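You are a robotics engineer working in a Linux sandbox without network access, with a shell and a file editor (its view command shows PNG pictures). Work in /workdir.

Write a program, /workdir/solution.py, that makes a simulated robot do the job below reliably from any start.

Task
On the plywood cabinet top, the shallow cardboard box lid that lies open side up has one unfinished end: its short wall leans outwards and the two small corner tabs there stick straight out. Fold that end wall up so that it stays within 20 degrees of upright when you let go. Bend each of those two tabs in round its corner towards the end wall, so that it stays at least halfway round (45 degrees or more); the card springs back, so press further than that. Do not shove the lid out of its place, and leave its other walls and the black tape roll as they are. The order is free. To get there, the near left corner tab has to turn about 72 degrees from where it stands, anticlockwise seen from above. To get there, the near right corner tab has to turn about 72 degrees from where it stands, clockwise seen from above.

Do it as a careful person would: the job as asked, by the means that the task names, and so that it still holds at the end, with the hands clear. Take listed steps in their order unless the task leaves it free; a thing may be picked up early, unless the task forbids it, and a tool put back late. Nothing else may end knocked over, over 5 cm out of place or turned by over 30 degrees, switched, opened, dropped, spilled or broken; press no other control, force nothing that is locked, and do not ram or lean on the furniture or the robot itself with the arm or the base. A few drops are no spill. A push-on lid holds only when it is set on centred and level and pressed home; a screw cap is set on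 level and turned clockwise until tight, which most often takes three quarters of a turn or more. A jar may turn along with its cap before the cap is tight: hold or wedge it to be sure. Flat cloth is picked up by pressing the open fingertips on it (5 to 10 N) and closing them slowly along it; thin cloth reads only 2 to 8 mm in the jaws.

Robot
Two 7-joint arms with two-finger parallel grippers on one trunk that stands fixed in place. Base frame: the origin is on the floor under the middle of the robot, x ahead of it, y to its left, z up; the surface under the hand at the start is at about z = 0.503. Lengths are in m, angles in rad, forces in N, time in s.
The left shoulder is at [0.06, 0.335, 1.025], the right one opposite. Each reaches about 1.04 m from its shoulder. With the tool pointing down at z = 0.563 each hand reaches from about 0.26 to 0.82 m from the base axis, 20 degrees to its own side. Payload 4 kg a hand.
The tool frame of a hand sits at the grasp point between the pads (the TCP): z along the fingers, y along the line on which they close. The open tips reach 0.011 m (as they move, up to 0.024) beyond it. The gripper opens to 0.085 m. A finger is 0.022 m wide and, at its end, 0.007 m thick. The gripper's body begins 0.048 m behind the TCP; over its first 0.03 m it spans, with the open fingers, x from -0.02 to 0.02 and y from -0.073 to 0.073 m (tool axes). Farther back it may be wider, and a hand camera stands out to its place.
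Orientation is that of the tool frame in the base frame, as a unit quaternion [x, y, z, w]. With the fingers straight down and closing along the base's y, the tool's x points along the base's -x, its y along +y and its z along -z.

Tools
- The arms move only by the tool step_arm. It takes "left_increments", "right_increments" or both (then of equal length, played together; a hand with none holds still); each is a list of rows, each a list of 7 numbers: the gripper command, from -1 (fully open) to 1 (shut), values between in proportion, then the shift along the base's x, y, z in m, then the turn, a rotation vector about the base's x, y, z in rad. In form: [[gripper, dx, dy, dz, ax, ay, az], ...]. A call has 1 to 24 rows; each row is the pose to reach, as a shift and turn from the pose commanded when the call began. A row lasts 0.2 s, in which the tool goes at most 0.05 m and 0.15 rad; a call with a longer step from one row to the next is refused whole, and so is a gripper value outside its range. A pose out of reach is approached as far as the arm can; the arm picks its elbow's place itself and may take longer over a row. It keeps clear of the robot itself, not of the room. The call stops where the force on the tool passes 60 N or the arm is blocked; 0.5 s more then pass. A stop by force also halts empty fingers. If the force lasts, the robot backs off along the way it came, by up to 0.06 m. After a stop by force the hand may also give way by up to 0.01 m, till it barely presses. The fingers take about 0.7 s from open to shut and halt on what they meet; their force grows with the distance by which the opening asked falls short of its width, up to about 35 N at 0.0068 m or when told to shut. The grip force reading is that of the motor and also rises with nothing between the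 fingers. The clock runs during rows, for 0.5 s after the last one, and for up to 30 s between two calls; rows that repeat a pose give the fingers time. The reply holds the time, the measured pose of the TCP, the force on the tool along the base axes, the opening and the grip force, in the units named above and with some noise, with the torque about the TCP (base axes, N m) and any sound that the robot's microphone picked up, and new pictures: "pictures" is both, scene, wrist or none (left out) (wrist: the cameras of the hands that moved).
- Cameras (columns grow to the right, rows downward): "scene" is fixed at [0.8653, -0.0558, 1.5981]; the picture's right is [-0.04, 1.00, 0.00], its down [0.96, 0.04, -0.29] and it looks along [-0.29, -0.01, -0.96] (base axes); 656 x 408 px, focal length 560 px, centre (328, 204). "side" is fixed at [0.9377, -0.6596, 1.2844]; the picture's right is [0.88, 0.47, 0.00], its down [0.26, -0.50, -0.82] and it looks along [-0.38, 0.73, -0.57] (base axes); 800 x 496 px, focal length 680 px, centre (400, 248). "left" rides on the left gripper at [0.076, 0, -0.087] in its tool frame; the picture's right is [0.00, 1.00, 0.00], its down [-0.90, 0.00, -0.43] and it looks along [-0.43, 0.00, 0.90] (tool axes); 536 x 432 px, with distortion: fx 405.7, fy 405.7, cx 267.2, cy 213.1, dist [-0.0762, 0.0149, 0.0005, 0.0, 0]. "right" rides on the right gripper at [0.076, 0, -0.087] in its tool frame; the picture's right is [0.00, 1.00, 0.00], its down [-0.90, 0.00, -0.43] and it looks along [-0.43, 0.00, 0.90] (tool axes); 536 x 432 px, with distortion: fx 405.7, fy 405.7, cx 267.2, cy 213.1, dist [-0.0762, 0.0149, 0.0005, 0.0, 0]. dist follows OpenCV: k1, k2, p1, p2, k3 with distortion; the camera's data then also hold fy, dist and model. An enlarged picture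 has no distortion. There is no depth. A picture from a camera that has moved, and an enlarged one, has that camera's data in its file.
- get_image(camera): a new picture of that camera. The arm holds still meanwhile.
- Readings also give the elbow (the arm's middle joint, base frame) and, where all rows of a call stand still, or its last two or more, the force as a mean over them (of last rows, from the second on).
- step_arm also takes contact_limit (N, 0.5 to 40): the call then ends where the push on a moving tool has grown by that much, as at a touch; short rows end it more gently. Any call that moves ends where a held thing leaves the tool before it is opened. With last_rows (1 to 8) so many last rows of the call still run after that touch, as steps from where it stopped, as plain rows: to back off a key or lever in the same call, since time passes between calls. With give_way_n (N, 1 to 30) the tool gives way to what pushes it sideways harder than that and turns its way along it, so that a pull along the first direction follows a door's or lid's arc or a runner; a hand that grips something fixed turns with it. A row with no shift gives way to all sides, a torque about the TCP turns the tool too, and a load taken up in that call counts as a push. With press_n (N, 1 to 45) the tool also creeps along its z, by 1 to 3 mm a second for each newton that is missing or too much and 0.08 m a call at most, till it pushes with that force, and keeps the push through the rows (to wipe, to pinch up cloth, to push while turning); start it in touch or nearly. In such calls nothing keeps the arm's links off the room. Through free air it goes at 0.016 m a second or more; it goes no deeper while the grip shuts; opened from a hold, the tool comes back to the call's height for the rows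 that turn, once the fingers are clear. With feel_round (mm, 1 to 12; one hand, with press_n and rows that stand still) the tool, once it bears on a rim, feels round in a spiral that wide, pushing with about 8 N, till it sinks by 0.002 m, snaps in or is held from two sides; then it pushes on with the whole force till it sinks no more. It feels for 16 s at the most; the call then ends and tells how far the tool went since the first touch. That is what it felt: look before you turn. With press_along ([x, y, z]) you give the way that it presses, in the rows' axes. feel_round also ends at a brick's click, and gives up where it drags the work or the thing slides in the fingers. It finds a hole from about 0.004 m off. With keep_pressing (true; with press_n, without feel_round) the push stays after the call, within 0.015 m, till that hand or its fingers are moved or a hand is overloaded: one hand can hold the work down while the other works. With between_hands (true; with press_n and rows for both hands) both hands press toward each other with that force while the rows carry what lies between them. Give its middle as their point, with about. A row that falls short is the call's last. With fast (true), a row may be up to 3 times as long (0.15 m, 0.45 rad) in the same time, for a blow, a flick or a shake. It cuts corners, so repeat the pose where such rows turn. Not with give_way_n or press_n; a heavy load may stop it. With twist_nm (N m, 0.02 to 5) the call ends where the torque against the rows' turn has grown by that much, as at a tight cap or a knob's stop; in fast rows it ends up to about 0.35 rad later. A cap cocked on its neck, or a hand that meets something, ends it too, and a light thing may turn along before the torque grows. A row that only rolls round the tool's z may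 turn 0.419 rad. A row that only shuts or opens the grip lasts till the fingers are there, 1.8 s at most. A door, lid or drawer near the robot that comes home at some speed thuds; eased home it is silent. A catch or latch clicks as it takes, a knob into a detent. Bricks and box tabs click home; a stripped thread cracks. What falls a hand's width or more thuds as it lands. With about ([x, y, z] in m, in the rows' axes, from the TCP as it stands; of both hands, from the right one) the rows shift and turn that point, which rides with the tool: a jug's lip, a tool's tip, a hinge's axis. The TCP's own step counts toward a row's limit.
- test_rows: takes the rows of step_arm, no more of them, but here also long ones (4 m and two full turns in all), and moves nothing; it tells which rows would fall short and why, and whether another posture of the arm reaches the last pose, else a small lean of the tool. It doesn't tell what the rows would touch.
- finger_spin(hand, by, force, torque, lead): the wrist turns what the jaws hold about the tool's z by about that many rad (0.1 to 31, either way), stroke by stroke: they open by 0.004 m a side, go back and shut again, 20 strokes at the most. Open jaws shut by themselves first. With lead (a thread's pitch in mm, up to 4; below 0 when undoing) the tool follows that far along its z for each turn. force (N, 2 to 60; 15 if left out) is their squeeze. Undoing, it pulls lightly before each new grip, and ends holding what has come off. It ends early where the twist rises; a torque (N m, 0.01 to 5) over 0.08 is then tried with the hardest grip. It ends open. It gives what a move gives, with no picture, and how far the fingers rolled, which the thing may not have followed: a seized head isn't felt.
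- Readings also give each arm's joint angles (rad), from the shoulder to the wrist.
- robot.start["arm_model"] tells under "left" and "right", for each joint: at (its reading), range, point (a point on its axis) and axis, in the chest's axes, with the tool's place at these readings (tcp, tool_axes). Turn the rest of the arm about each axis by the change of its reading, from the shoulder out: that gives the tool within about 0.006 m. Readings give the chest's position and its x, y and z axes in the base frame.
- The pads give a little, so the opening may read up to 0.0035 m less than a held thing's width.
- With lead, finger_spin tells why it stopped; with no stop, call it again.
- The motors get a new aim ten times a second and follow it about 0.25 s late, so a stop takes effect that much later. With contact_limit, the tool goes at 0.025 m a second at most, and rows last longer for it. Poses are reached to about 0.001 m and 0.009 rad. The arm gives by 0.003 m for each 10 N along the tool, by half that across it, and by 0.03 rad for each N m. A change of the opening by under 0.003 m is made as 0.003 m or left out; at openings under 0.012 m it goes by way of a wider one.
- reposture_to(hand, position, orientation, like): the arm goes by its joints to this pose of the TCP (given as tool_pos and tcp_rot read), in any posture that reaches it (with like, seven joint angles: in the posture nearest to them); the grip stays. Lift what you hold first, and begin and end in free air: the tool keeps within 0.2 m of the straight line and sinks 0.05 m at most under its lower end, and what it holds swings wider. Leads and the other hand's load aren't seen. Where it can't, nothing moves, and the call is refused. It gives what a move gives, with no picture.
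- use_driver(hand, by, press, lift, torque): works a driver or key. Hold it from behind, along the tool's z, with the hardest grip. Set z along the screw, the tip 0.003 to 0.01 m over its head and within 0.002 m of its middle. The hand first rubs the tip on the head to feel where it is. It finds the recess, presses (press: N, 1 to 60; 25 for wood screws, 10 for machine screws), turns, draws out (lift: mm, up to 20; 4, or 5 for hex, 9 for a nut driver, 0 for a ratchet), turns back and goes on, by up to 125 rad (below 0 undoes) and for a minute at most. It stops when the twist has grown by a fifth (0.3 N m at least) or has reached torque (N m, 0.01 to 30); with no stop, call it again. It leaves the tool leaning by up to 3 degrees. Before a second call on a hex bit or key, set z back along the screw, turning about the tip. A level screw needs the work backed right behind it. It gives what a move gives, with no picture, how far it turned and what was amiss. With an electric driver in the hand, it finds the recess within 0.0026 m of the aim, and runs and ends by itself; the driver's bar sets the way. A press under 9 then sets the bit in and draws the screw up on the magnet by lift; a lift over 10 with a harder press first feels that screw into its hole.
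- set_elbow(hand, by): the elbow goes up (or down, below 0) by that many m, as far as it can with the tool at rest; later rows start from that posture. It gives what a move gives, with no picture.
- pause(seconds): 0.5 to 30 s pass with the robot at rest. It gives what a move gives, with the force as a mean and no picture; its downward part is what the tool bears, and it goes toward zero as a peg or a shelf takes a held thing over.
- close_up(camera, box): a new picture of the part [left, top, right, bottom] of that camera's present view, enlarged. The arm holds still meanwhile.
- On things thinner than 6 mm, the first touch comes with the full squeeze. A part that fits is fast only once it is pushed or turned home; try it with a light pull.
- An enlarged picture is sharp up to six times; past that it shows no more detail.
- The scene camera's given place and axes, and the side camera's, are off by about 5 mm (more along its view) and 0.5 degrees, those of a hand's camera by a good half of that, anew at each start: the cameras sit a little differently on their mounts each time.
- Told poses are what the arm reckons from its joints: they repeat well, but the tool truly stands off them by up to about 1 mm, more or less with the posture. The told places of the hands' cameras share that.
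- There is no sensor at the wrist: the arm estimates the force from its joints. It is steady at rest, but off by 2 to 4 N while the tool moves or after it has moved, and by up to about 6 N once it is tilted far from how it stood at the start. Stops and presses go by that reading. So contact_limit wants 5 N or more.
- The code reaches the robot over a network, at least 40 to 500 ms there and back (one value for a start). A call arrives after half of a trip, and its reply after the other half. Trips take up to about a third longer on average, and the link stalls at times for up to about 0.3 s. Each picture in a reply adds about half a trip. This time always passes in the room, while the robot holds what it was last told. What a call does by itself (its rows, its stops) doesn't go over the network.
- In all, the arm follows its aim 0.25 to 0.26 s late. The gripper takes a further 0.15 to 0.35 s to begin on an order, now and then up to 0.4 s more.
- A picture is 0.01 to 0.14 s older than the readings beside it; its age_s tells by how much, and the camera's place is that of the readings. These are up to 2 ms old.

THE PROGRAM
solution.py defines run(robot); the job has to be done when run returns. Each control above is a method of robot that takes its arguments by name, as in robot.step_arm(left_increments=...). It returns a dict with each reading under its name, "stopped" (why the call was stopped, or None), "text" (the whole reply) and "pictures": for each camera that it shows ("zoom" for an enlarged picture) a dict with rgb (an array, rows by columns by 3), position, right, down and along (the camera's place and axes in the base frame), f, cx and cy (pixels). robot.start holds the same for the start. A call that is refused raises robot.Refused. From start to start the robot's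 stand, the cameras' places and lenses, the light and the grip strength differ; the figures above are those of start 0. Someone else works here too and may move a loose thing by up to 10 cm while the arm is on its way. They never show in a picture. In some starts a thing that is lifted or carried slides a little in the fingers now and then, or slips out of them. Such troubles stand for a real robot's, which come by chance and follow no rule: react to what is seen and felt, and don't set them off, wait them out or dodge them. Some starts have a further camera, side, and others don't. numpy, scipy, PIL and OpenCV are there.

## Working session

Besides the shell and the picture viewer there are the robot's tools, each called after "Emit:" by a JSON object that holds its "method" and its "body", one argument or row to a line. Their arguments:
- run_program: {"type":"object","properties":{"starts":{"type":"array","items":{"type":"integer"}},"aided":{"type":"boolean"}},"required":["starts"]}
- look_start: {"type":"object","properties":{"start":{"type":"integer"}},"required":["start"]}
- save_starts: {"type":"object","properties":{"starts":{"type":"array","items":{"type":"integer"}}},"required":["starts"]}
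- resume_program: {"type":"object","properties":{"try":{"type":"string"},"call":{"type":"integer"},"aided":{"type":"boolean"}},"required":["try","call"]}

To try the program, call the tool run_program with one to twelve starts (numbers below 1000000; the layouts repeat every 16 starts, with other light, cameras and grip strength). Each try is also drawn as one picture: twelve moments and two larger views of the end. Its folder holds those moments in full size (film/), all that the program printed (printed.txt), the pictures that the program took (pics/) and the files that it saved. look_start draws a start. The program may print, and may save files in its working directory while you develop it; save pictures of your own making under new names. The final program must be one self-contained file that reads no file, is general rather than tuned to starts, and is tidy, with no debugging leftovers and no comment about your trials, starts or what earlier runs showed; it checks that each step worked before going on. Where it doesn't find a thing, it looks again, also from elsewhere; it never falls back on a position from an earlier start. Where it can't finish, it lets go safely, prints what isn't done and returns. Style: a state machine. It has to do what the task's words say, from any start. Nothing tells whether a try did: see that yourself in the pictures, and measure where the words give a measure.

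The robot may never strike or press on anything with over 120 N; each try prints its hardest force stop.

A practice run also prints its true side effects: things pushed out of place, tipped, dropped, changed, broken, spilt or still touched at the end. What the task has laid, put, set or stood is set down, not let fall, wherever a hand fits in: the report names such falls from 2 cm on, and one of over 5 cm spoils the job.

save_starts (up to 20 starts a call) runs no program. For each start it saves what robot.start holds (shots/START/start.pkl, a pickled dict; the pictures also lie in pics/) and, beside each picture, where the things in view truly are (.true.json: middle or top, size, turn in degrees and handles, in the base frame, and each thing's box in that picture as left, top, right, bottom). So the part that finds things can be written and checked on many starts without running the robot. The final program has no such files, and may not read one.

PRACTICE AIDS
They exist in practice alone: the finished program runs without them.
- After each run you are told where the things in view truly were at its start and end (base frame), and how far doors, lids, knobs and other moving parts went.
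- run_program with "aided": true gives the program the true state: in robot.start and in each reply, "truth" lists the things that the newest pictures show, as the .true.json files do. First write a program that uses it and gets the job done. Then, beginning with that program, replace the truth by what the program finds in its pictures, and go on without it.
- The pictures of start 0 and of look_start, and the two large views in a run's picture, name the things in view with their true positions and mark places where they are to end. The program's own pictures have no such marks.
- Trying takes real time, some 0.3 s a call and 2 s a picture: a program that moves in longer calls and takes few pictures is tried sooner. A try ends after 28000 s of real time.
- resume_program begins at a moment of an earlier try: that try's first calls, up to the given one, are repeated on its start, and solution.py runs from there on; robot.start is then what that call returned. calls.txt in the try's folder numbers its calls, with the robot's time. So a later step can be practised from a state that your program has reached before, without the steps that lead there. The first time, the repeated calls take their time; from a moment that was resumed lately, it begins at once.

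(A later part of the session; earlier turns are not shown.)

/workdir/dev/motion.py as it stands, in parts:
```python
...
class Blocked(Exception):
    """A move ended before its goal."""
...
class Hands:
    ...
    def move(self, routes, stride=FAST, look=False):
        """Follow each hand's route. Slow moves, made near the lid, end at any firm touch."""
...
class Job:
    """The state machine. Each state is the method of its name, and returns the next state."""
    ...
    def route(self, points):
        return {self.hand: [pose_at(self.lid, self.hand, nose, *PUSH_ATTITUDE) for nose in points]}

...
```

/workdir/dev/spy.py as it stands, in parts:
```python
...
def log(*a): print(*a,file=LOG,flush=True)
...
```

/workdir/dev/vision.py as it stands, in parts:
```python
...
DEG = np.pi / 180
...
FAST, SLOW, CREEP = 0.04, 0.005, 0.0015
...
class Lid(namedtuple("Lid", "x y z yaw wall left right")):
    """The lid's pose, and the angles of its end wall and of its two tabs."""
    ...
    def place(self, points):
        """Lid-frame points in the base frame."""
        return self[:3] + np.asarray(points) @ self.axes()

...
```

```bash
cd /workdir && cat dev/motion.py; cat dev/spy.py
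```

```text
# ---------------------------------------------------------------- moving

class Blocked(Exception):
    """A move ended before its goal."""


def pose(nose, heading, tilt):
    """The TCP and orientation that put the nose at a point, with the camera on top."""
    turn = Rotation.from_euler("xyz", [np.pi, -tilt, heading])
    return np.asarray(nose) - turn.apply(NOSE), turn


def pose_at(lid, hand, nose, toe_in, tilt):
    """A hand's pose from a stance in the lid frame."""
    side = SIDES[hand]
    return pose(lid.place(np.multiply(nose, (1, side, 1))), lid.yaw - side * toe_in, tilt)


def survey_pose(hand, shift):
    nose, toe_in, tilt = SURVEY_STANCE
    side = SIDES[hand]
    return pose(np.multiply(nose, (1, side, 1)) + shift, -side * toe_in, tilt)


def wall_stroke(angle, goal):
    """The nose's ways in (from under the leaning wall, round its crease) and out."""
    radius, off_middle, lowest = 0.026, 0.018, 0.016
    arc = [np.array([-radius * np.cos(turn) - CARD / 2, off_middle, max(radius * np.sin(turn), lowest)])
           for turn in np.linspace(angle, goal, 5)]
    return [arc[0] - (RUN_UP, 0, 0), *arc], [arc[-1] - (RUN_UP + 0.007, 0, 0)]


def tab_stroke(angle, goal):
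    """The nose's ways in (round the corner) and out (easing the tab back, lest it whip open)."""
    radius, height = 0.018, 0.02

    def beside(turn, gap=0.0):
        foot, axes = tab_frame(1, turn)
        touch = CARD / 2 + FINGER_THICKNESS * abs(np.cos(turn + PUSH_ATTITUDE[0]))
        return foot + (radius, height, touch + gap) @ axes

    return ([beside(angle, RUN_UP), *map(beside, np.linspace(angle, goal, 8))],
            [*map(beside, np.linspace(goal, 50 * DEG, 8)[1:]), beside(45 * DEG, 0.01)])


class Hands:
    """Both arms, moved along lists of poses."""

    def __init__(self, robot):
        self.robot = robot
        self.reply = robot.start
        self.shut = False

    def pose(self, hand):
        return np.array(self.reply[hand + "_tool_pos"]), Rotation.from_quat(self.reply[hand + "_tcp_rot"])

    def path(self, hand, route, stride):
        """The route cut into steps that fit one row each."""
        steps = [self.pose(hand)]
        for goal, goal_turn in route:
            place, turn = steps[-1]
            shift, spin = goal - place, (goal_turn * turn.inv()).as_rotvec()
            count = int(max(np.linalg.norm(shift) / stride, np.linalg.norm(spin) / 0.14)) + 1
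            steps += [(place + share * shift, Rotation.from_rotvec(share * spin) * turn)
                      for share in np.arange(1, count + 1) / count]
        return steps[1:]

    def rows(self, hand, steps):
        place, turn = self.pose(hand)
        return [np.r_[1 if self.shut else -1, goal - place, (goal_turn * turn.inv()).as_rotvec()].tolist()
                for goal, goal_turn in steps]

    def move(self, routes, stride=FAST, look=False):
        """Follow each hand's route. Slow moves, made near the lid, end at any firm touch."""
        paths = {hand: self.path(hand, route, stride) for hand, route in routes.items()}
        settling = 2 if look else 0
        length = max(map(len, paths.values())) + settling
        guard = {"contact_limit": 12} if stride < FAST else {}
        for path in paths.values():
            path += path[-1:] * (length - len(path))
        for first in range(0, length, 24):
            rows = {hand + "_increments": self.rows(hand, path[first:first + 24]) for hand, path in paths.items()}
            pictures = "wrist" if look and first + 24 >= length else "none"
            self.reply = self.robot.step_arm(**rows, **guard, pictures=pictures)
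            if self.reply["stopped"]:
                raise Blocked(self.reply["stopped"])
        for hand, path in paths.items():
            if np.linalg.norm(self.pose(hand)[0] - path[-1][0]) > 0.005:
                raise Blocked(f"the {hand} hand fell short")
        return self.reply


# ---------------------------------------------------------------- the job

State = Enum("State", "READY SURVEY INSPECT APPROACH PRESS BACK_OFF WITHDRAW DONE")
MOST_VISITS = {State.READY: 2, State.SURVEY: 8, State.BACK_OFF: 5}
MOST_PRESSES = 4


class Job:
    """The state machine. Each state is the method of its name, and returns the next state."""

    def __init__(self, robot):
        self.robot = robot
        self.hands = Hands(robot)
        self.mounts = {}
        self.mount_scores = dict.fromkeys(SIDES, CALIBRATED)
        self.lid = None
        self.angles = {}
        self.flap = self.hand = self.way_in = self.way_out = None
        self.visits, self.presses = Counter(), Counter()

    def run(self):
        state = State.READY
        while state is not State.DONE:
            if self.visits[state] == MOST_VISITS.get(state):
                state = State.WITHDRAW
            self.visits[state] += 1
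            try:
                state = getattr(self, state.name.lower())()
            except (Blocked, self.robot.Refused) as trouble:
                print(f"{state.name} was cut short: {trouble}")
                state = State.DONE if state is State.WITHDRAW else State.BACK_OFF
        self.report()

    def ready(self):
        """Roll the cameras to the top, each wrist the way it has room, and calibrate them."""
        routes = {}
        for hand, side in SIDES.items():
            arm = self.robot.start["arm_model"][hand]
            halfway = np.sign(arm["at"][6] * arm["axis"][6][2]) * 90 * DEG
            routes[hand] = [pose(np.multiply(ROLL_PLACE, (1, side, 1)), halfway, 0),
                            survey_pose(hand, (-0.08, 0.1, 0))]
        self.look(routes)
        return State.SURVEY

    def survey(self):
        """Find the lid from high up, from another place each time."""
        shift = SURVEY_SHIFTS[(self.visits[State.SURVEY] - 1) % len(SURVEY_SHIFTS)]
        self.hands.shut = False
        views = self.look({hand: [survey_pose(hand, shift)] for hand in SIDES})
        self.lid = find_lid(views, self.angles.get("wall", 45 * DEG)) if len(views) == 2 else None
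        return State.INSPECT if self.lid else State.SURVEY

    def inspect(self):
        """Measure the unfinished end from close by, and choose the next flap."""
        self.hands.shut = True
        views = []
        for stance in (OBLIQUE_STANCE, CLOSE_STANCE):
            views += self.look({hand: [pose_at(self.lid, hand, *stance)] for hand in SIDES})
        self.lid = measure(views, self.lid)
        if not self.lid:
            return State.SURVEY
        self.angles = {flap: getattr(self.lid, flap) for flap in FLAPS}
        tabs_are_free = self.margin("wall") >= 0
        for flap in FLAPS if tabs_are_free else ["wall"]:
            if self.margin(flap) < MARGIN and self.presses[flap] < MOST_PRESSES:
                self.flap = flap
                return State.APPROACH
        return State.WITHDRAW

    def approach(self):
        """Bring a hand down beside the flap, making sure that the lid still lies as measured."""
        further = self.presses[self.flap] * PRESS_FURTHER
        if self.flap == "wall":
            self.hand = "left" if self.lid.y > 0 else "right"
            self.way_in, self.way_out = wall_stroke(self.angles["wall"], WALL_PRESS + further)
        else:
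            self.hand = self.flap
            self.way_in, self.way_out = tab_stroke(self.angles[self.flap], TAB_PRESS + further)
        aside = {hand: [pose_at(self.lid, hand, *ASIDE_STANCE)] for hand in SIDES if hand != self.hand}
        for height, stride in ((HOVER, FAST), (0, SLOW)):
            views = self.look({**aside, **self.route([self.way_in[0] + (0, 0, height)])}, stride)
            if not lies_still(views, self.lid):
                return State.BACK_OFF
        return State.PRESS

    def press(self):
        """Push the flap round its crease, let it go gently and lift the hand."""
        self.presses[self.flap] += 1
        del self.angles[self.flap]
        self.hands.move(self.route(self.way_in[1:]), CREEP)
        self.hands.move(self.route(self.way_out), CREEP)
        self.hands.move(self.route([self.way_out[-1] + (-RUN_UP, 0, HOVER)]))
        return State.INSPECT

    def back_off(self):
        """Draw both hands back along their fingers, then begin afresh."""
        poses = {hand: self.hands.pose(hand) for hand in SIDES}
        self.hands.move({hand: [(place - turn.apply((0, 0, 0.07)), turn)] for hand, (place, turn) in poses.items()})
        return State.SURVEY if self.visits[State.SURVEY] else State.READY

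    def withdraw(self):
        """Take both hands well clear."""
        self.hands.move({hand: [survey_pose(hand, (-0.1, side * 0.07, -0.05))] for hand, side in SIDES.items()})
        return State.DONE

    def route(self, points):
        return {self.hand: [pose_at(self.lid, self.hand, nose, *PUSH_ATTITUDE) for nose in points]}

    def look(self, routes, stride=FAST):
        """Move, then take the calibrated cameras' views. Open fingers may improve the calibration."""
        reply = self.hands.move(routes, stride, look=True)
        if not self.hands.shut:
            for hand in SIDES:
                score, mount = calibrate(reply, hand)
                if score > self.mount_scores[hand]:
                    self.mount_scores[hand], self.mounts[hand] = score, mount
        return [View(reply, hand, mount) for hand, mount in self.mounts.items()]

    def margin(self, flap):
        """By how much a flap's angle is better than the task asks."""
        angle = self.angles[flap]
        return WALL_TOLERANCE - abs(angle - 90 * DEG) if flap == "wall" else angle - TAB_LEAST

    def report(self):
        for flap in FLAPS:
            name = "end wall" if flap == "wall" else flap + " tab"
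            if flap not in self.angles:
                print(f"NOT DONE or not confirmed: the {name} could not be measured.")
            else:
                verdict = "Done" if self.margin(flap) >= 0 else "NOT DONE"
                print(f"{verdict}: the {name} stands at {self.angles[flap] / DEG:.0f} degrees.")


def run(robot):
    Job(robot).run()


# ======== dev harness: logs every call, saves replies that have pictures
import pickle, time
LOG=open('log.txt','a')
def log(*a): print(*a,file=LOG,flush=True)
np.set_printoptions(precision=1,suppress=True,linewidth=150)
def _truth(d):
    try:
        T=d['truth']
        w=[t for t in T if t['name']=='near end wall' and t['centre'][1]<0.17 and 0.6<t['centre'][0]<0.88][0];o=np.array(w['pivot'])
        P={t['name']:t for t in T if abs((np.array(t['centre'])-o)@w['axis'])<0.14 and abs(t['centre'][2]-o[2])<0.04}
        return (o*1e3,[P.get(k,{}).get('now') for k in ('near end wall','near left corner tab','near right corner tab','left side wall','right side wall')])
    except Exception as e: return None
_N=[0];_S=['']
_move=Hands.move
def move(self,routes,stride=FAST,look=False):
    try: return _move(self,routes,stride,look)
    finally:
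        r=self.reply;name=''
        if look: name=f'{_N[0]:02d}_{_S[0]}';pickle.dump(r,open(name+'.pkl','wb'));_N[0]+=1
        log('   move',r['time_s'],name,_truth(r) if look else '',r['left_contact_force'],r['right_contact_force'],*[l for l in r['text'].split('\n') if 'heard' in l])
Hands.move=move
def _wrap(n):
    f=getattr(Job,n)
    def g(self):
        _S[0]=n;t=time.process_time();s=f(self)
        log(n,'->',s.name,self.flap,None if not self.lid else np.r_[np.array(self.lid[:3])*1e3,np.array(self.lid[3:])/DEG],[round(float(v),2) for v in self.mount_scores.values()],f'cpu {time.process_time()-t:.1f}')
        pickle.dump(self.mounts,open('mounts.pkl','wb'))
        return s
    setattr(Job,n,g)
for _s in State:
    if _s.name!='DONE': _wrap(_s.name.lower())
```

```bash
cd /workdir && ls runs/009_start101 runs/009_start101/film && cat runs/009_start101/log.txt && cat runs/009_start101/printed.txt
```

```text
runs/009_start101:
00_ready.pkl
01_survey.pkl
02_inspect.pkl
03_inspect.pkl
04_approach.pkl
05_approach.pkl
06_inspect.pkl
07_inspect.pkl
08_approach.pkl
09_approach.pkl
10_inspect.pkl
11_inspect.pkl
12_approach.pkl
13_approach.pkl
14_inspect.pkl
15_inspect.pkl
calls.txt
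film
film.png
log.txt
mounts.pkl
pics
printed.txt
solution.py

runs/009_start101/film:
00_0s.png
01_6s.png
02_15s.png
03_30s.png
04_36s.png
05_45s.png
06_53s.png
07_61s.png
08_70s.png
09_87s.png
10_97s.png
11_97s.png
   move 6.5 00_ready None [-1.5, 0.3, 0.9] [-0.5, 1.1, -0.2]
ready -> SURVEY None None [0.96, 0.95] cpu 0.4
   move 8.8 01_survey None [-1.9, 0.2, -1.1] [-0.8, -0.2, -0.9]
survey -> INSPECT None [ 750.6 -147.2  720.2   -4.5   45.     0.     0. ] [0.96, 0.95] cpu 3.9
   move 15.2 02_inspect None [-3.4, -1.6, 0.7] [-0.3, 1.4, -0.7]
   move 17.2 03_inspect None [-1.4, -0.3, 1.6] [-0.5, 1.6, -0.2]
inspect -> APPROACH wall [ 749.6 -145.7  722.7   -4.6   42.     2.7    2.8] [0.96, 0.95] cpu 2.6
   move 21.4 04_approach None [-2.2, -1.3, 1.5] [-2.5, -0.5, -1.8]
   move 24.2 05_approach None [-2.0, -1.3, 1.7] [-2.3, -0.5, -0.1]
approach -> PRESS wall [ 749.6 -145.7  722.7   -4.6   42.     2.7    2.8] [0.96, 0.95] cpu 0.1
   move 32.0   [-2.0, -1.3, 1.7] [-2.5, 0.6, -0.4] heard: thud
   move 35.9   [-1.9, -1.3, 1.6] [0.0, -0.7, -0.6] heard: thud
   move 36.9   [-1.5, -1.7, 1.8] [-0.8, 0.0, -1.9]
press -> INSPECT wall [ 749.6 -145.7  722.7   -4.6   42.     2.7    2.8] [0.96, 0.95] cpu 0.0
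   move 38.9 06_inspect None [-2.3, -1.3, 2.7] [-1.3, 0.9, -1.1]
   move 40.8 07_inspect None [-1.7, -1.0, -0.5] [-1.1, 1.0, -0.8]
inspect -> APPROACH left [ 750.3 -145.8  722.    -4.6   89.2    2.2    2.4] [0.96, 0.95] cpu 2.3
   move 44.7 08_approach None [-2.6, -1.9, 0.8] [-0.6, 1.4, -0.5]
   move 47.5 09_approach None [-2.5, 1.2, 0.3] [-0.6, 1.2, -0.9]
approach -> PRESS left [ 750.3 -145.8  722.    -4.6   89.2    2.2    2.4] [0.96, 0.95] cpu 0.1
   move 56.3   [-3.0, -0.8, 2.3] [-0.6, 1.3, -0.8]
   move 61.5   [-2.3, -0.8, 0.5] [-0.7, 1.3, -0.7]
   move 62.4   [-1.1, 0.2, 0.3] [-0.7, 1.4, -1.0]
press -> INSPECT left [ 750.3 -145.8  722.    -4.6   89.2    2.2    2.4] [0.96, 0.95] cpu 0.0
   move 64.3 10_inspect None [-2.4, -0.6, 2.3] [0.8, 0.3, -1.1]
   move 66.3 11_inspect None [-2.0, -0.5, 1.0] [-0.6, 0.1, -1.2]
inspect -> APPROACH right [ 749.9 -145.8  722.2   -4.6   88.7   59.     2.3] [0.96, 0.95] cpu 2.3
   move 70.1 12_approach None [-1.3, -1.5, 1.0] [-2.3, -1.0, 0.1]
   move 73.0 13_approach None [-0.9, -1.2, 0.8] [-1.6, 0.8, -0.7]
approach -> PRESS right [ 749.9 -145.8  722.2   -4.6   88.7   59.     2.3] [0.96, 0.95] cpu 0.1
   move 81.7   [-0.9, -1.3, 0.8] [-2.9, 0.3, 0.4]
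   move 86.7   [-0.9, -1.3, 0.7] [-1.6, 0.7, -1.1]
   move 87.6   [-1.3, -1.1, 1.0] [-1.5, -0.1, -0.3]
press -> INSPECT right [ 749.9 -145.8  722.2   -4.6   88.7   59.     2.3] [0.96, 0.95] cpu 0.0
   move 89.4 14_inspect None [-4.1, -1.5, 1.4] [-1.1, -0.4, -1.6]
   move 91.4 15_inspect None [-0.5, -0.5, 0.6] [-1.8, 0.6, -0.4]
inspect -> WITHDRAW right [ 750.2 -145.8  721.9   -4.6   88.4   58.8   60.4] [0.96, 0.95] cpu 2.1
   move 96.7   [-1.0, -1.0, 0.8] [-2.1, -0.4, -0.6]
withdraw -> DONE right [ 750.2 -145.8  721.9   -4.6   88.4   58.8   60.4] [0.96, 0.95] cpu 0.0
Done: the end wall stands at 88 degrees.
Done: the left tab stands at 59 degrees.
Done: the right tab stands at 60 degrees.
```

View /workdir/runs/009_start101/film.png

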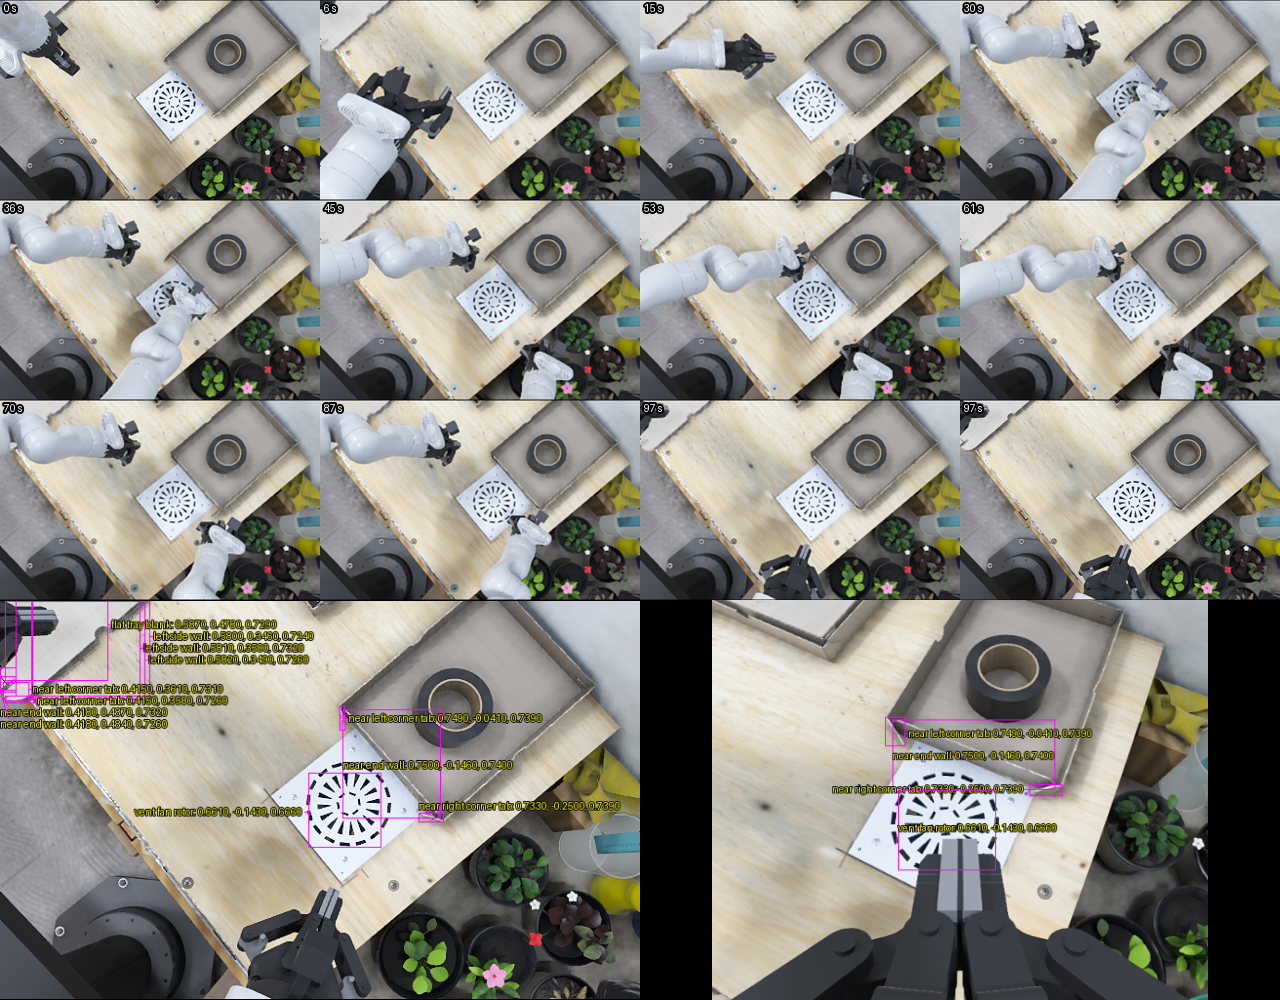

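```bash
cd /workdir && cat > dev/inject.py <<'EOF'


# ======== dev harness: software faults, to exercise the recovery states
_done=set()
def once(k):
    if k in _done: return False
    _done.add(k);log('INJECT',k);return True
_approach=Job.approach
def approach(self):
    global WALL_PRESS,TAB_PRESS
    WALL_PRESS,TAB_PRESS=97*DEG,80*DEG
    if self.flap=='wall' and once('wrong pose before wall'):
        self.lid=Lid(*self.lid.place([-0.03,0.03,0]),*self.lid[3:])
    elif self.flap=='wall' and once('weak wall'): WALL_PRESS=62*DEG
    elif self.flap=='right' and once('wrong pose before right'):
        self.lid=Lid(*self.lid.place([-0.008,0,0]),*self.lid[3:])
    elif self.flap=='right' and once('weak tab'): TAB_PRESS=48*DEG
    return _approach(self)
Job.approach=approach
_press=Job.press
def press(self):
    if self.flap=='left' and once('blocked in left'):
        self.presses[self.flap]+=1;del self.angles[self.flap]
        self.hands.move(self.route(self.way_in[1:5]),CREEP)
        raise Blocked('injected')
    return _press(self)
Job.press=press
EOF
cat dev/vision.py dev/motion.py dev/spy.py dev/inject.py > solution.py && python -c "import ast;ast.parse(open('solution.py').read())"
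```

```text
(no output)
```

Emit:
{"method": "run_program", "body": {
  "starts": [1,6,8],
  "aided": true
}}

```text
start 1: the program ran to its end; ended at 196 s after 61 calls; force stops 0; side effects: none; picture: runs/010_start1/film.png
truly, at the start (base frame, m): near end wall middle [0.776, 0.003, 0.727], turned to 42.1 degrees (shut 90.0, open 0.0); near left corner tab middle [0.763, 0.118, 0.731], turned to 3.0 degrees (shut 92.0, open 0.0); near right corner tab middle [0.784, -0.112, 0.731], turned to 3.0 degrees (shut 92.0, open 0.0); left side wall middle [0.538, 0.465, 0.723], turned to -8.5 degrees (shut 90.0, open 0.0); left side wall middle [0.538, 0.461, 0.716], turned to -0.0 degrees (shut 90.0, open 0.0); left side wall middle [0.539, 0.464, 0.718], turned to -0.0 degrees (shut 90.0, open 0.0); near left corner tab middle [0.848, 0.271, 0.731], turned to 89.2 degrees (shut 92.0, open 0.0); near right corner tab middle [0.858, 0.278, 0.736], turned to 89.2 degrees (shut 92.0, open 0.0); far left corner tab middle [0.699, 0.487, 0.733], turned to -46.0 degrees (shut 92.0, open 0.0); far left corner tab middle [0.703, 0.481, 0.716], turned to -0.0 degrees (shut 92.0, open 0.0); far left corner tab middle [0.704, 0.487, 0.718], turned to -0.0 degrees (shut 92.0, open 0.0); near left corner tab middle [0.374, 0.445, 0.718], turned to -0.0 degrees (shut 92.0, open 0.0); left side wall middle [0.834, 0.432, 0.731], turned to 82.4 degrees (shut 90.0, open 0.0); vent fan rotor middle [0.7, -0.008, 0.658], turned to 0.0 degrees (shut 0.0, open 360.0); right side wall middle [0.841, 0.43, 0.734], turned to 89.5 degrees (shut 90.0, open 0.0); left side wall middle [0.936, 0.134, 0.732], turned to 82.4 degrees (shut 90.0, open 0.0)
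truly, at the end (base frame, m): near end wall middle [0.789, 0.004, 0.732], turned to 88.2 degrees (shut 90.0, open 0.0); near left corner tab middle [0.771, 0.108, 0.731], turned to 59.5 degrees (shut 92.0, open 0.0); near right corner tab middle [0.79, -0.101, 0.731], turned to 59.3 degrees (shut 92.0, open 0.0); left side wall middle [0.538, 0.465, 0.723], turned to -8.5 degrees (shut 90.0, open 0.0); left side wall middle [0.538, 0.461, 0.716], turned to -0.0 degrees (shut 90.0, open 0.0); left side wall middle [0.539, 0.464, 0.718], turned to -0.0 degrees (shut 90.0, open 0.0); near left corner tab middle [0.374, 0.445, 0.718], turned to -0.0 degrees (shut 92.0, open 0.0); near left corner tab middle [0.848, 0.271, 0.731], turned to 89.2 degrees (shut 92.0, open 0.0)
truly, parts that move: near end wall turns from 90 (shut) to 0 (open) degrees: 42.1 at the start, 42.1 to 89.2 on the way, 88.2 at the end; near left corner tab turns from 92 (shut) to 0 (open) degrees: 3 at the start, 3 to 3 on the way, 3 at the end; near right corner tab turns from 92 (shut) to 0 (open) degrees: 3 at the start, 3 to 82.7 on the way, 59.3 at the end; left side wall turns from 90 (shut) to 0 (open) degrees: -8.5 at the start, -8.5 to -8.5 on the way, -8.5 at the end; left side wall turns from 90 (shut) to 0 (open) degrees: -0 at the start, -0 to -0 on the way, -0 at the end; left side wall turns from 90 (shut) to 0 (open) degrees: -0 at the start, -0 to -0 on the way, -0 at the end; near left corner tab turns from 92 (shut) to 0 (open) degrees: 89.2 at the start, 89.2 to 89.2 on the way, 89.2 at the end; near right corner tab turns from 92 (shut) to 0 (open) degrees: 89.2 at the start, 89.2 to 89.2 on the way, 89.2 at the end
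PRESS was cut short: injected
Done: the end wall stands at 88 degrees.
Done: the left tab stands at 60 degrees.
Done: the right tab stands at 60 degrees.

start 6: the program ran to its end; ended at 198 s after 61 calls; force stops 0; side effects: none; picture: runs/010_start6/film.png
truly, at the start (base frame, m): near end wall middle [0.791, -0.036, 0.739], turned to 42.1 degrees (shut 90.0, open 0.0); near left corner tab middle [0.783, 0.079, 0.743], turned to 3.0 degrees (shut 92.0, open 0.0); near right corner tab middle [0.792, -0.152, 0.743], turned to 3.0 degrees (shut 92.0, open 0.0); near left corner tab middle [0.409, 0.427, 0.735], turned to 0.0 degrees (shut 92.0, open 0.0); near left corner tab middle [0.41, 0.425, 0.73], turned to -0.0 degrees (shut 92.0, open 0.0); left side wall middle [0.575, 0.437, 0.735], turned to -8.5 degrees (shut 90.0, open 0.0); near left corner tab middle [0.409, 0.425, 0.728], turned to -0.0 degrees (shut 92.0, open 0.0); left side wall middle [0.575, 0.433, 0.728], turned to -0.0 degrees (shut 90.0, open 0.0); left side wall middle [0.577, 0.436, 0.73], turned to -0.0 degrees (shut 90.0, open 0.0); near left corner tab middle [0.406, 0.429, 0.726], turned to 0.0 degrees (shut 92.0, open 0.0); vent fan rotor middle [0.714, -0.044, 0.67], turned to 0.0 degrees (shut 0.0, open 360.0); wooden turn catch middle [0.385, 0.153, 0.646], turned to -0.0 degrees (shut 0.0, open 90.0); potted seedling middle [0.656, -0.328, 0.601], turned -89.0 degrees; far left corner tab middle [0.737, 0.451, 0.745], turned to -46.0 degrees (shut 92.0, open 0.0); far left corner tab middle [0.741, 0.444, 0.728], turned to -0.0 degrees (shut 92.0, open 0.0); far left corner tab middle [0.742, 0.451, 0.73], turned to -0.0 degrees (shut 92.0,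 open 0.0)
truly, at the end (base frame, m): near end wall middle [0.803, -0.036, 0.744], turned to 88.2 degrees (shut 90.0, open 0.0); near left corner tab middle [0.79, 0.068, 0.743], turned to 59.6 degrees (shut 92.0, open 0.0); near right corner tab middle [0.799, -0.141, 0.743], turned to 60.8 degrees (shut 92.0, open 0.0); left side wall middle [0.575, 0.437, 0.735], turned to -8.5 degrees (shut 90.0, open 0.0); left side wall middle [0.575, 0.433, 0.728], turned to -0.0 degrees (shut 90.0, open 0.0); left side wall middle [0.577, 0.436, 0.73], turned to -0.0 degrees (shut 90.0, open 0.0); near left corner tab middle [0.409, 0.427, 0.735], turned to 0.0 degrees (shut 92.0, open 0.0); near left corner tab middle [0.41, 0.425, 0.73], turned to -0.0 degrees (shut 92.0, open 0.0); wooden turn catch middle [0.385, 0.153, 0.646], turned to -0.0 degrees (shut 0.0, open 90.0); far left corner tab middle [0.737, 0.451, 0.745], turned to -46.0 degrees (shut 92.0, open 0.0); far left corner tab middle [0.741, 0.444, 0.728], turned to -0.0 degrees (shut 92.0, open 0.0); vent fan rotor middle [0.714, -0.044, 0.67], turned to 0.0 degrees (shut 0.0, open 360.0); far left corner tab middle [0.742, 0.451, 0.73], turned to -0.0 degrees (shut 92.0, open 0.0)
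truly, parts that move: near end wall turns from 90 (shut) to 0 (open) degrees: 42.1 at the start, 42.1 to 89.1 on the way, 88.2 at the end; near left corner tab turns from 92 (shut) to 0 (open) degrees: 3 at the start, 3 to 80.4 on the way, 59.6 at the end; near right corner tab turns from 92 (shut) to 0 (open) degrees: 3 at the start, 3 to 60.8 on the way, 60.8 at the end; near left corner tab turns from 92 (shut) to 0 (open) degrees: 0 at the start, 0 to 0 on the way, 0 at the end; near left corner tab turns from 92 (shut) to 0 (open) degrees: -0 at the start, -0 to -0 on the way, -0 at the end; left side wall turns from 90 (shut) to 0 (open) degrees: -8.5 at the start, -8.5 to -8.5 on the way, -8.5 at the end; near left corner tab turns from 92 (shut) to 0 (open) degrees: -0 at the start, -0 to -0 on the way, -0 at the end; left side wall turns from 90 (shut) to 0 (open) degrees: -0 at the start, -0 to -0 on the way, -0 at the end
PRESS was cut short: injected
Done: the end wall stands at 88 degrees.
Done: the left tab stands at 60 degrees.
Done: the right tab stands at 61 degrees.

start 8: the program ran to its end; ended at 207 s after 62 calls; force stops 0; side effects: none; picture: runs/010_start8/film.png
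truly, at the start (base frame, m): near end wall middle [0.749, -0.001, 0.733], turned to 42.1 degrees (shut 90.0, open 0.0); near left corner tab middle [0.733, 0.114, 0.737], turned to 3.0 degrees (shut 92.0, open 0.0); near right corner tab middle [0.76, -0.116, 0.737], turned to 3.0 degrees (shut 92.0, open 0.0); left side wall middle [0.5, 0.455, 0.73], turned to -8.5 degrees (shut 90.0, open 0.0); left side wall middle [0.5, 0.451, 0.723], turned to -0.0 degrees (shut 90.0, open 0.0); left side wall middle [0.501, 0.455, 0.725], turned to -0.0 degrees (shut 90.0, open 0.0); left side wall middle [0.496, 0.454, 0.72], turned to -0.0 degrees (shut 90.0, open 0.0); vent fan rotor middle [0.674, -0.014, 0.664], turned to 0.0 degrees (shut 0.0, open 360.0); far left corner tab middle [0.66, 0.482, 0.739], turned to -46.0 degrees (shut 92.0, open 0.0); near left corner tab middle [0.814, 0.27, 0.738], turned to 89.2 degrees (shut 92.0, open 0.0); far left corner tab middle [0.664, 0.475, 0.723], turned to -0.0 degrees (shut 92.0, open 0.0); far left corner tab middle [0.665, 0.482, 0.725], turned to -0.0 degrees (shut 92.0, open 0.0); near right corner tab middle [0.824, 0.276, 0.742], turned to 89.2 degrees (shut 92.0, open 0.0); near left corner tab middle [0.335, 0.434, 0.73], turned to 0.0 degrees (shut 92.0, open 0.0); wooden turn catch middle [0.331, 0.158, 0.64], turned to -0.0 degrees (shut 0.0, open 90.0); potted seedling middle [0.636, -0.301, 0.596], turned -85.0 degrees
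truly, at the end (base frame, m): near end wall middle [0.762, 0.001, 0.738], turned to 88.2 degrees (shut 90.0, open 0.0); near left corner tab middle [0.741, 0.104, 0.738], turned to 59.4 degrees (shut 92.0, open 0.0); near right corner tab middle [0.765, -0.104, 0.738], turned to 59.8 degrees (shut 92.0, open 0.0); left side wall middle [0.5, 0.455, 0.73], turned to -8.5 degrees (shut 90.0, open 0.0); left side wall middle [0.5, 0.451, 0.723], turned to -0.0 degrees (shut 90.0, open 0.0); left side wall middle [0.501, 0.455, 0.725], turned to -0.0 degrees (shut 90.0, open 0.0); left side wall middle [0.496, 0.454, 0.72], turned to -0.0 degrees (shut 90.0, open 0.0); near left corner tab middle [0.814, 0.27, 0.738], turned to 89.2 degrees (shut 92.0, open 0.0); near right corner tab middle [0.824, 0.276, 0.742], turned to 89.2 degrees (shut 92.0, open 0.0); far left corner tab middle [0.66, 0.482, 0.739], turned to -46.0 degrees (shut 92.0, open 0.0); near left corner tab middle [0.335, 0.434, 0.73], turned to 0.0 degrees (shut 92.0, open 0.0); far left corner tab middle [0.664, 0.475, 0.723], turned to -0.0 degrees (shut 92.0, open 0.0); far left corner tab middle [0.665, 0.482, 0.725], turned to -0.0 degrees (shut 92.0, open 0.0)
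truly, parts that move: near end wall turns from 90 (shut) to 0 (open) degrees: 42.1 at the start, 42.1 to 89.4 on the way, 88.2 at the end; near left corner tab turns from 92 (shut) to 0 (open) degrees: 3 at the start, 3 to 3 on the way, 3 at the end; near right corner tab turns from 92 (shut) to 0 (open) degrees: 3 at the start, 3 to 3 on the way, 3 at the end; left side wall turns from 90 (shut) to 0 (open) degrees: -8.5 at the start, -8.5 to -8.5 on the way, -8.5 at the end; left side wall turns from 90 (shut) to 0 (open) degrees: -0 at the start, -0 to -0 on the way, -0 at the end; left side wall turns from 90 (shut) to 0 (open) degrees: -0 at the start, -0 to -0 on the way, -0 at the end; left side wall turns from 90 (shut) to 0 (open) degrees: -0 at the start, -0 to -0 on the way, -0 at the end; vent fan rotor turns from 0 (shut) to 360 (open) degrees: 0 at the start, 0 to 0 on the way, 0 at the end
PRESS was cut short: injected
Done: the end wall stands at 88 degrees.
Done: the left tab stands at 59 degrees.
Done: the right tab stands at 60 degrees.
```

```bash
cd /workdir && cut -c1-170 runs/010_start1/log.txt | grep -v "^   move [0-9.]*   " | sed 's/\[-\?[0-9.]*, -\?[0-9.]*, -\?[0-9.]*\] \[-\?[0-9.]*, -\?[0-9.]*, -\?[0-9.]*\]//' ; for s in 6 8; do echo; grep -v "^   move" runs/010_start$s/log.txt | cut -c1-100; done
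```

```text
   move 6.6 00_ready (array([789.,   4., 715.]), [42.1, 3.0, 3.0, None, None]) 
ready -> SURVEY None None [0.98, 0.86] cpu 0.4
   move 9.0 01_survey (array([789.,   4., 715.]), [42.1, 3.0, 3.0, None, None]) 
survey -> INSPECT None [788.4   3.7 713.5   5.2  45.    0.    0. ] [0.98, 0.86] cpu 3.9
   move 15.5 02_inspect (array([789.,   4., 715.]), [42.1, 3.0, 3.0, 82.4, 82.4]) 
   move 17.4 03_inspect (array([789.,   4., 715.]), [42.1, 3.0, 3.0, 82.4, 82.4]) 
inspect -> APPROACH wall [788.1   4.2 714.7   5.2  42.7   3.2   3.2] [0.98, 0.86] cpu 1.9
INJECT wrong pose before wall
   move 20.8 04_approach (array([789.,   4., 715.]), [42.1, 3.0, 3.0, 82.4, 82.4]) 
approach -> BACK_OFF wall [755.5  31.4 714.7   5.2  42.7   3.2   3.2] [0.98, 0.86] cpu 0.0
back_off -> SURVEY wall [755.5  31.4 714.7   5.2  42.7   3.2   3.2] [0.98, 0.86] cpu 0.0
   move 24.4 05_survey (array([789.,   4., 715.]), [42.1, 3.0, 3.0, None, None]) 
survey -> INSPECT wall [788.6   4.  713.    5.2  42.7   0.    0. ] [0.98, 0.86] cpu 3.1
   move 30.6 06_inspect (array([789.,   4., 715.]), [42.1, 3.0, 3.0, 82.4, 82.4]) 
   move 32.6 07_inspect (array([789.,   4., 715.]), [42.1, 3.0, 3.0, 82.4, 82.4]) 
inspect -> APPROACH wall [788.2   4.3 714.7   5.2  42.8   3.3   3.2] [0.98, 0.86] cpu 1.8
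INJECT weak wall
   move 36.1 08_approach (array([789.,   4., 715.]), [42.1, 3.0, 3.0, 82.4, 82.4]) 
   move 38.9 09_approach (array([789.,   4., 715.]), [42.1, 3.0, 3.0, 82.4, 82.4]) 
approach -> PRESS wall [788.2   4.3 714.7   5.2  42.8   3.3   3.2] [0.98, 0.86] cpu 0.1
press -> INSPECT wall [788.2   4.3 714.7   5.2  42.8   3.3   3.2] [0.98, 0.86] cpu 0.0
   move 50.7 10_inspect (array([789.,   4., 715.]), [62.4, 3.0, 3.0, 82.4, 82.4]) 
   move 52.8 11_inspect (array([789.,   4., 715.]), [62.4, 3.0, 3.0, 82.4, 82.4]) 
inspect -> APPROACH wall [788.3   4.3 714.4   5.2  62.8   3.    3. ] [0.98, 0.86] cpu 1.9
   move 56.3 12_approach (array([789.,   4., 715.]), [62.4, 3.0, 3.0, 82.4, 82.4]) 
   move 59.2 13_approach (array([789.,   4., 715.]), [62.4, 3.0, 3.0, 82.4, 82.4]) 
approach -> PRESS wall [788.3   4.3 714.4   5.2  62.8   3.    3. ] [0.98, 0.86] cpu 0.1
press -> INSPECT wall [788.3   4.3 714.4   5.2  62.8   3.    3. ] [0.98, 0.86] cpu 0.0
   move 73.5 14_inspect (array([790.,   4., 714.]), [89.4, 3.0, 3.0, 82.4, 82.4]) 
   move 75.5 15_inspect (array([790.,   4., 714.]), [89.4, 3.0, 3.0, 82.4, 82.4]) 
inspect -> APPROACH left [788.6   4.4 713.9   5.2  90.1   2.9   2.9] [0.98, 0.86] cpu 2.0
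   move 79.1 16_approach (array([790.,   4., 714.]), [89.4, 3.0, 3.0, 82.4, 82.4]) 
   move 82.0 17_approach (array([790.,   4., 714.]), [89.4, 3.0, 3.0, 82.4, 82.4]) 
approach -> PRESS left [788.6   4.4 713.9   5.2  90.1   2.9   2.9] [0.98, 0.86] cpu 0.1
INJECT blocked in left
back_off -> SURVEY left [788.6   4.4 713.9   5.2  90.1   2.9   2.9] [0.98, 0.86] cpu 0.0
   move 91.0 18_survey (array([790.,   4., 714.]), [89.2, 31.5, 3.0, None, None]) 
survey -> INSPECT left [789.1   3.8 714.3   5.1  90.1   0.    0. ] [0.98, 0.97] cpu 3.2
   move 97.4 19_inspect (array([790.,   4., 714.]), [89.2, 31.5, 3.0, 82.4, 82.4]) 
   move 99.9 20_inspect (array([790.,   4., 714.]), [89.2, 31.5, 3.0, 82.4, 82.4]) 
inspect -> APPROACH left [788.9   4.5 714.4   5.1  89.8  32.3   2.9] [0.98, 0.97] cpu 1.9
   move 103.4 21_approach (array([790.,   4., 714.]), [89.2, 31.5, 3.0, 82.4, 82.4]) 
   move 106.2 22_approach (array([790.,   4., 714.]), [89.2, 31.5, 3.0, 82.4, 82.4]) 
approach -> PRESS left [788.9   4.5 714.4   5.1  89.8  32.3   2.9] [0.98, 0.97] cpu 0.1
press -> INSPECT left [788.9   4.5 714.4   5.1  89.8  32.3   2.9] [0.98, 0.97] cpu 0.0
   move 122.0 23_inspect (array([790.,   4., 714.]), [88.7, 59.8, 3.0, 82.4, 82.4]) 
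   move 124.5 24_inspect (array([790.,   4., 714.]), [88.7, 59.8, 3.0, 82.4, 82.4]) 
inspect -> APPROACH right [789.    4.5 714.5   5.1  89.   60.3   2.9] [0.98, 0.97] cpu 2.1
INJECT wrong pose before right
   move 128.1 25_approach (array([790.,   4., 714.]), [88.7, 59.8, 3.0, 82.4, 82.4]) 
approach -> BACK_OFF right [781.    3.8 714.5   5.1  89.   60.3   2.9] [0.98, 0.97] cpu 0.0
back_off -> SURVEY right [781.    3.8 714.5   5.1  89.   60.3   2.9] [0.98, 0.97] cpu 0.0
   move 132.6 26_survey (array([790.,   4., 714.]), [88.7, 59.8, 3.0, None, None]) 
survey -> INSPECT right [789.3   3.8 713.6   5.1  89.    0.    0. ] [0.98, 0.97] cpu 3.6
   move 142.1 27_inspect (array([790.,   4., 714.]), [88.7, 59.8, 3.0, 82.4, 82.4]) 
   move 144.7 28_inspect (array([790.,   4., 714.]), [88.7, 59.8, 3.0, 82.4, 82.4]) 
inspect -> APPROACH right [789.2   4.4 714.6   5.1  89.   60.1   2.9] [0.98, 0.97] cpu 2.2
INJECT weak tab
   move 148.5 29_approach (array([790.,   4., 714.]), [88.7, 59.8, 3.0, 82.4, 82.4]) 
   move 151.4 30_approach (array([790.,   4., 714.]), [88.7, 59.8, 3.0, 82.4, 82.4]) 
approach -> PRESS right [789.2   4.4 714.6   5.1  89.   60.1   2.9] [0.98, 0.97] cpu 0.1
press -> INSPECT right [789.2   4.4 714.6   5.1  89.   60.1   2.9] [0.98, 0.97] cpu 0.0
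   move 165.5 31_inspect (array([790.,   4., 714.]), [88.5, 59.7, 47.0, 82.4, 82.4]) 
   move 168.1 32_inspect (array([790.,   4., 714.]), [88.5, 59.7, 47.0, 82.4, 82.4]) 
inspect -> APPROACH right [789.2   4.4 714.6   5.1  88.7  60.   47.3] [0.98, 0.97] cpu 2.1
   move 171.9 33_approach (array([790.,   4., 714.]), [88.5, 59.7, 47.0, 82.4, 82.4]) 
   move 174.8 34_approach (array([790.,   4., 714.]), [88.5, 59.7, 47.0, 82.4, 82.4]) 
approach -> PRESS right [789.2   4.4 714.6   5.1  88.7  60.   47.3] [0.98, 0.97] cpu 0.1
press -> INSPECT right [789.2   4.4 714.6   5.1  88.7  60.   47.3] [0.98, 0.97] cpu 0.0
   move 188.6 35_inspect (array([790.,   4., 714.]), [88.2, 59.5, 59.3, 82.4, 82.4]) 
   move 191.1 36_inspect (array([790.,   4., 714.]), [88.2, 59.5, 59.3, 82.4, 82.4]) 
inspect -> WITHDRAW right [789.3   4.4 714.5   5.1  88.4  59.8  59.7] [0.98, 0.97] cpu 2.1
withdraw -> DONE right [789.3   4.4 714.5   5.1  88.4  59.8  59.7] [0.98, 0.97] cpu 0.0

ready -> SURVEY None None [0.9, 0.94] cpu 0.4
survey -> INSPECT None [802.3 -35.7 725.9   2.4  45.    0.    0. ] [0.9, 0.94] cpu 3.8
inspect -> APPROACH wall [802.6 -36.1 727.4   2.3  42.3   2.7   2.9] [0.9, 0.94] cpu 1.9
INJECT wrong pose before wall
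approach -> BACK_OFF wall [771.4  -7.4 727.4   2.3  42.3   2.7   2.9] [0.9, 0.94] cpu 0.0
back_off -> SURVEY wall [771.4  -7.4 727.4   2.3  42.3   2.7   2.9] [0.9, 0.94] cpu 0.0
survey -> INSPECT wall [802.5 -35.6 726.4   2.3  42.3   0.    0. ] [0.9, 0.94] cpu 3.1
inspect -> APPROACH wall [802.5 -36.1 727.4   2.3  42.3   2.7   3. ] [0.9, 0.94] cpu 1.8
INJECT weak wall
approach -> PRESS wall [802.5 -36.1 727.4   2.3  42.3   2.7   3. ] [0.9, 0.94] cpu 0.1
press -> INSPECT wall [802.5 -36.1 727.4   2.3  42.3   2.7   3. ] [0.9, 0.94] cpu 0.0
inspect -> APPROACH wall [802.6 -36.  726.9   2.3  64.1   2.7   2.8] [0.9, 0.94] cpu 1.9
approach -> PRESS wall [802.6 -36.  726.9   2.3  64.1   2.7   2.8] [0.9, 0.94] cpu 0.1
press -> INSPECT wall [802.6 -36.  726.9   2.3  64.1   2.7   2.8] [0.9, 0.94] cpu 0.0
inspect -> APPROACH left [803.  -36.  726.6   2.3  89.8   2.5   2.5] [0.9, 0.94] cpu 1.9
approach -> PRESS left [803.  -36.  726.6   2.3  89.8   2.5   2.5] [0.9, 0.94] cpu 0.1
INJECT blocked in left
back_off -> SURVEY left [803.  -36.  726.6   2.3  89.8   2.5   2.5] [0.9, 0.94] cpu 0.0
survey -> INSPECT left [802.2 -35.1 726.1   2.4  89.8   0.    0. ] [0.91, 0.94] cpu 3.2
inspect -> APPROACH left [803.3 -36.  726.6   2.3  89.4  30.5   2.5] [0.91, 0.94] cpu 1.9
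approach -> PRESS left [803.3 -36.  726.6   2.3  89.4  30.5   2.5] [0.91, 0.94] cpu 0.1
press -> INSPECT left [803.3 -36.  726.6   2.3  89.4  30.5   2.5] [0.91, 0.94] cpu 0.0
inspect -> APPROACH right [803.3 -36.2 726.5   2.3  88.9  59.7   2.5] [0.91, 0.94] cpu 2.1
INJECT wrong pose before right
approach -> BACK_OFF right [795.3 -36.5 726.5   2.3  88.9  59.7   2.5] [0.91, 0.94] cpu 0.0
back_off -> SURVEY right [795.3 -36.5 726.5   2.3  88.9  59.7   2.5] [0.91, 0.94] cpu 0.0
survey -> INSPECT right [802.1 -35.8 725.6   2.3  88.9   0.    0. ] [0.91, 0.94] cpu 3.5
inspect -> APPROACH right [803.3 -36.  726.7   2.3  88.8  59.7   2.6] [0.91, 0.94] cpu 2.1
INJECT weak tab
approach -> PRESS right [803.3 -36.  726.7   2.3  88.8  59.7   2.6] [0.91, 0.94] cpu 0.1
press -> INSPECT right [803.3 -36.  726.7   2.3  88.8  59.7   2.6] [0.91, 0.94] cpu 0.0
inspect -> APPROACH right [803.2 -36.  726.6   2.3  88.8  59.8  48.4] [0.91, 0.94] cpu 2.1
approach -> PRESS right [803.2 -36.  726.6   2.3  88.8  59.8  48.4] [0.91, 0.94] cpu 0.1
press -> INSPECT right [803.2 -36.  726.6   2.3  88.8  59.8  48.4] [0.91, 0.94] cpu 0.0
inspect -> WITHDRAW right [803.4 -36.  726.6   2.3  88.5  59.6  61. ] [0.91, 0.94] cpu 2.1
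withdraw -> DONE right [803.4 -36.  726.6   2.3  88.5  59.6  61. ] [0.91, 0.94] cpu 0.0

ready -> SURVEY None None [0.96, 0.81] cpu 0.4
survey -> INSPECT None [761.6   1.3 720.9   6.6  45.    0.    0. ] [0.96, 0.81] cpu 3.9
inspect -> APPROACH wall [761.9   0.9 721.6   6.6  41.9   2.3   2.6] [0.96, 0.81] cpu 1.9
INJECT wrong pose before wall
approach -> BACK_OFF wall [728.6  27.3 721.6   6.6  41.9   2.3   2.6] [0.96, 0.81] cpu 0.0
back_off -> SURVEY wall [728.6  27.3 721.6   6.6  41.9   2.3   2.6] [0.96, 0.81] cpu 0.0
survey -> INSPECT wall [762.4   1.2 720.6   6.5  41.9   0.    0. ] [0.96, 0.82] cpu 3.1
inspect -> APPROACH wall [761.8   0.8 721.    6.6  42.1   2.5   2.7] [0.96, 0.82] cpu 1.8
INJECT weak wall
approach -> PRESS wall [761.8   0.8 721.    6.6  42.1   2.5   2.7] [0.96, 0.82] cpu 0.1
press -> INSPECT wall [761.8   0.8 721.    6.6  42.1   2.5   2.7] [0.96, 0.82] cpu 0.0
inspect -> APPROACH wall [762.1   0.8 720.6   6.6  61.6   2.4   2.6] [0.96, 0.82] cpu 1.9
approach -> PRESS wall [762.1   0.8 720.6   6.6  61.6   2.4   2.6] [0.96, 0.82] cpu 0.1
press -> INSPECT wall [762.1   0.8 720.6   6.6  61.6   2.4   2.6] [0.96, 0.82] cpu 0.0
inspect -> APPROACH left [762.7   1.2 720.2   6.5  89.7   2.2   2.3] [0.96, 0.82] cpu 1.9
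approach -> PRESS left [762.7   1.2 720.2   6.5  89.7   2.2   2.3] [0.96, 0.82] cpu 0.1
INJECT blocked in left
back_off -> SURVEY left [762.7   1.2 720.2   6.5  89.7   2.2   2.3] [0.96, 0.82] cpu 0.0
survey -> INSPECT left [762.6   2.1 720.8   6.5  89.7   0.    0. ] [0.96, 0.95] cpu 3.1
inspect -> APPROACH left [762.8   1.2 720.6   6.5  89.1  30.8   2.3] [0.96, 0.95] cpu 1.9
approach -> PRESS left [762.8   1.2 720.6   6.5  89.1  30.8   2.3] [0.96, 0.95] cpu 0.1
press -> INSPECT left [762.8   1.2 720.6   6.5  89.1  30.8   2.3] [0.96, 0.95] cpu 0.0
inspect -> APPROACH right [762.7   1.3 720.6   6.5  88.6  59.5   2.4] [0.96, 0.95] cpu 2.2
INJECT wrong pose before right
approach -> BACK_OFF right [754.8   0.4 720.6   6.5  88.6  59.5   2.4] [0.96, 0.95] cpu 0.0
back_off -> SURVEY right [754.8   0.4 720.6   6.5  88.6  59.5   2.4] [0.96, 0.95] cpu 0.0
survey -> INSPECT right [763.3   1.9 720.4   6.5  88.6   0.    0. ] [0.97, 0.95] cpu 3.5
inspect -> APPROACH right [762.8   1.3 721.1   6.5  88.5  59.4   2.5] [0.97, 0.95] cpu 2.1
INJECT weak tab
approach -> PRESS right [762.8   1.3 721.1   6.5  88.5  59.4   2.5] [0.97, 0.95] cpu 0.1
press -> INSPECT right [762.8   1.3 721.1   6.5  88.5  59.4   2.5] [0.97, 0.95] cpu 0.0
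inspect -> APPROACH right [762.7   1.4 721.1   6.5  88.5  59.6  49.2] [0.97, 0.95] cpu 2.1
approach -> PRESS right [762.7   1.4 721.1   6.5  88.5  59.6  49.2] [0.97, 0.95] cpu 0.1
press -> INSPECT right [762.7   1.4 721.1   6.5  88.5  59.6  49.2] [0.97, 0.95] cpu 0.0
inspect -> WITHDRAW right [762.6   1.4 721.1   6.5  88.2  59.4  59.9] [0.97, 0.95] cpu 2.1
withdraw -> DONE right [762.6   1.4 721.1   6.5  88.2  59.4  59.9] [0.97, 0.95] cpu 0.0
```

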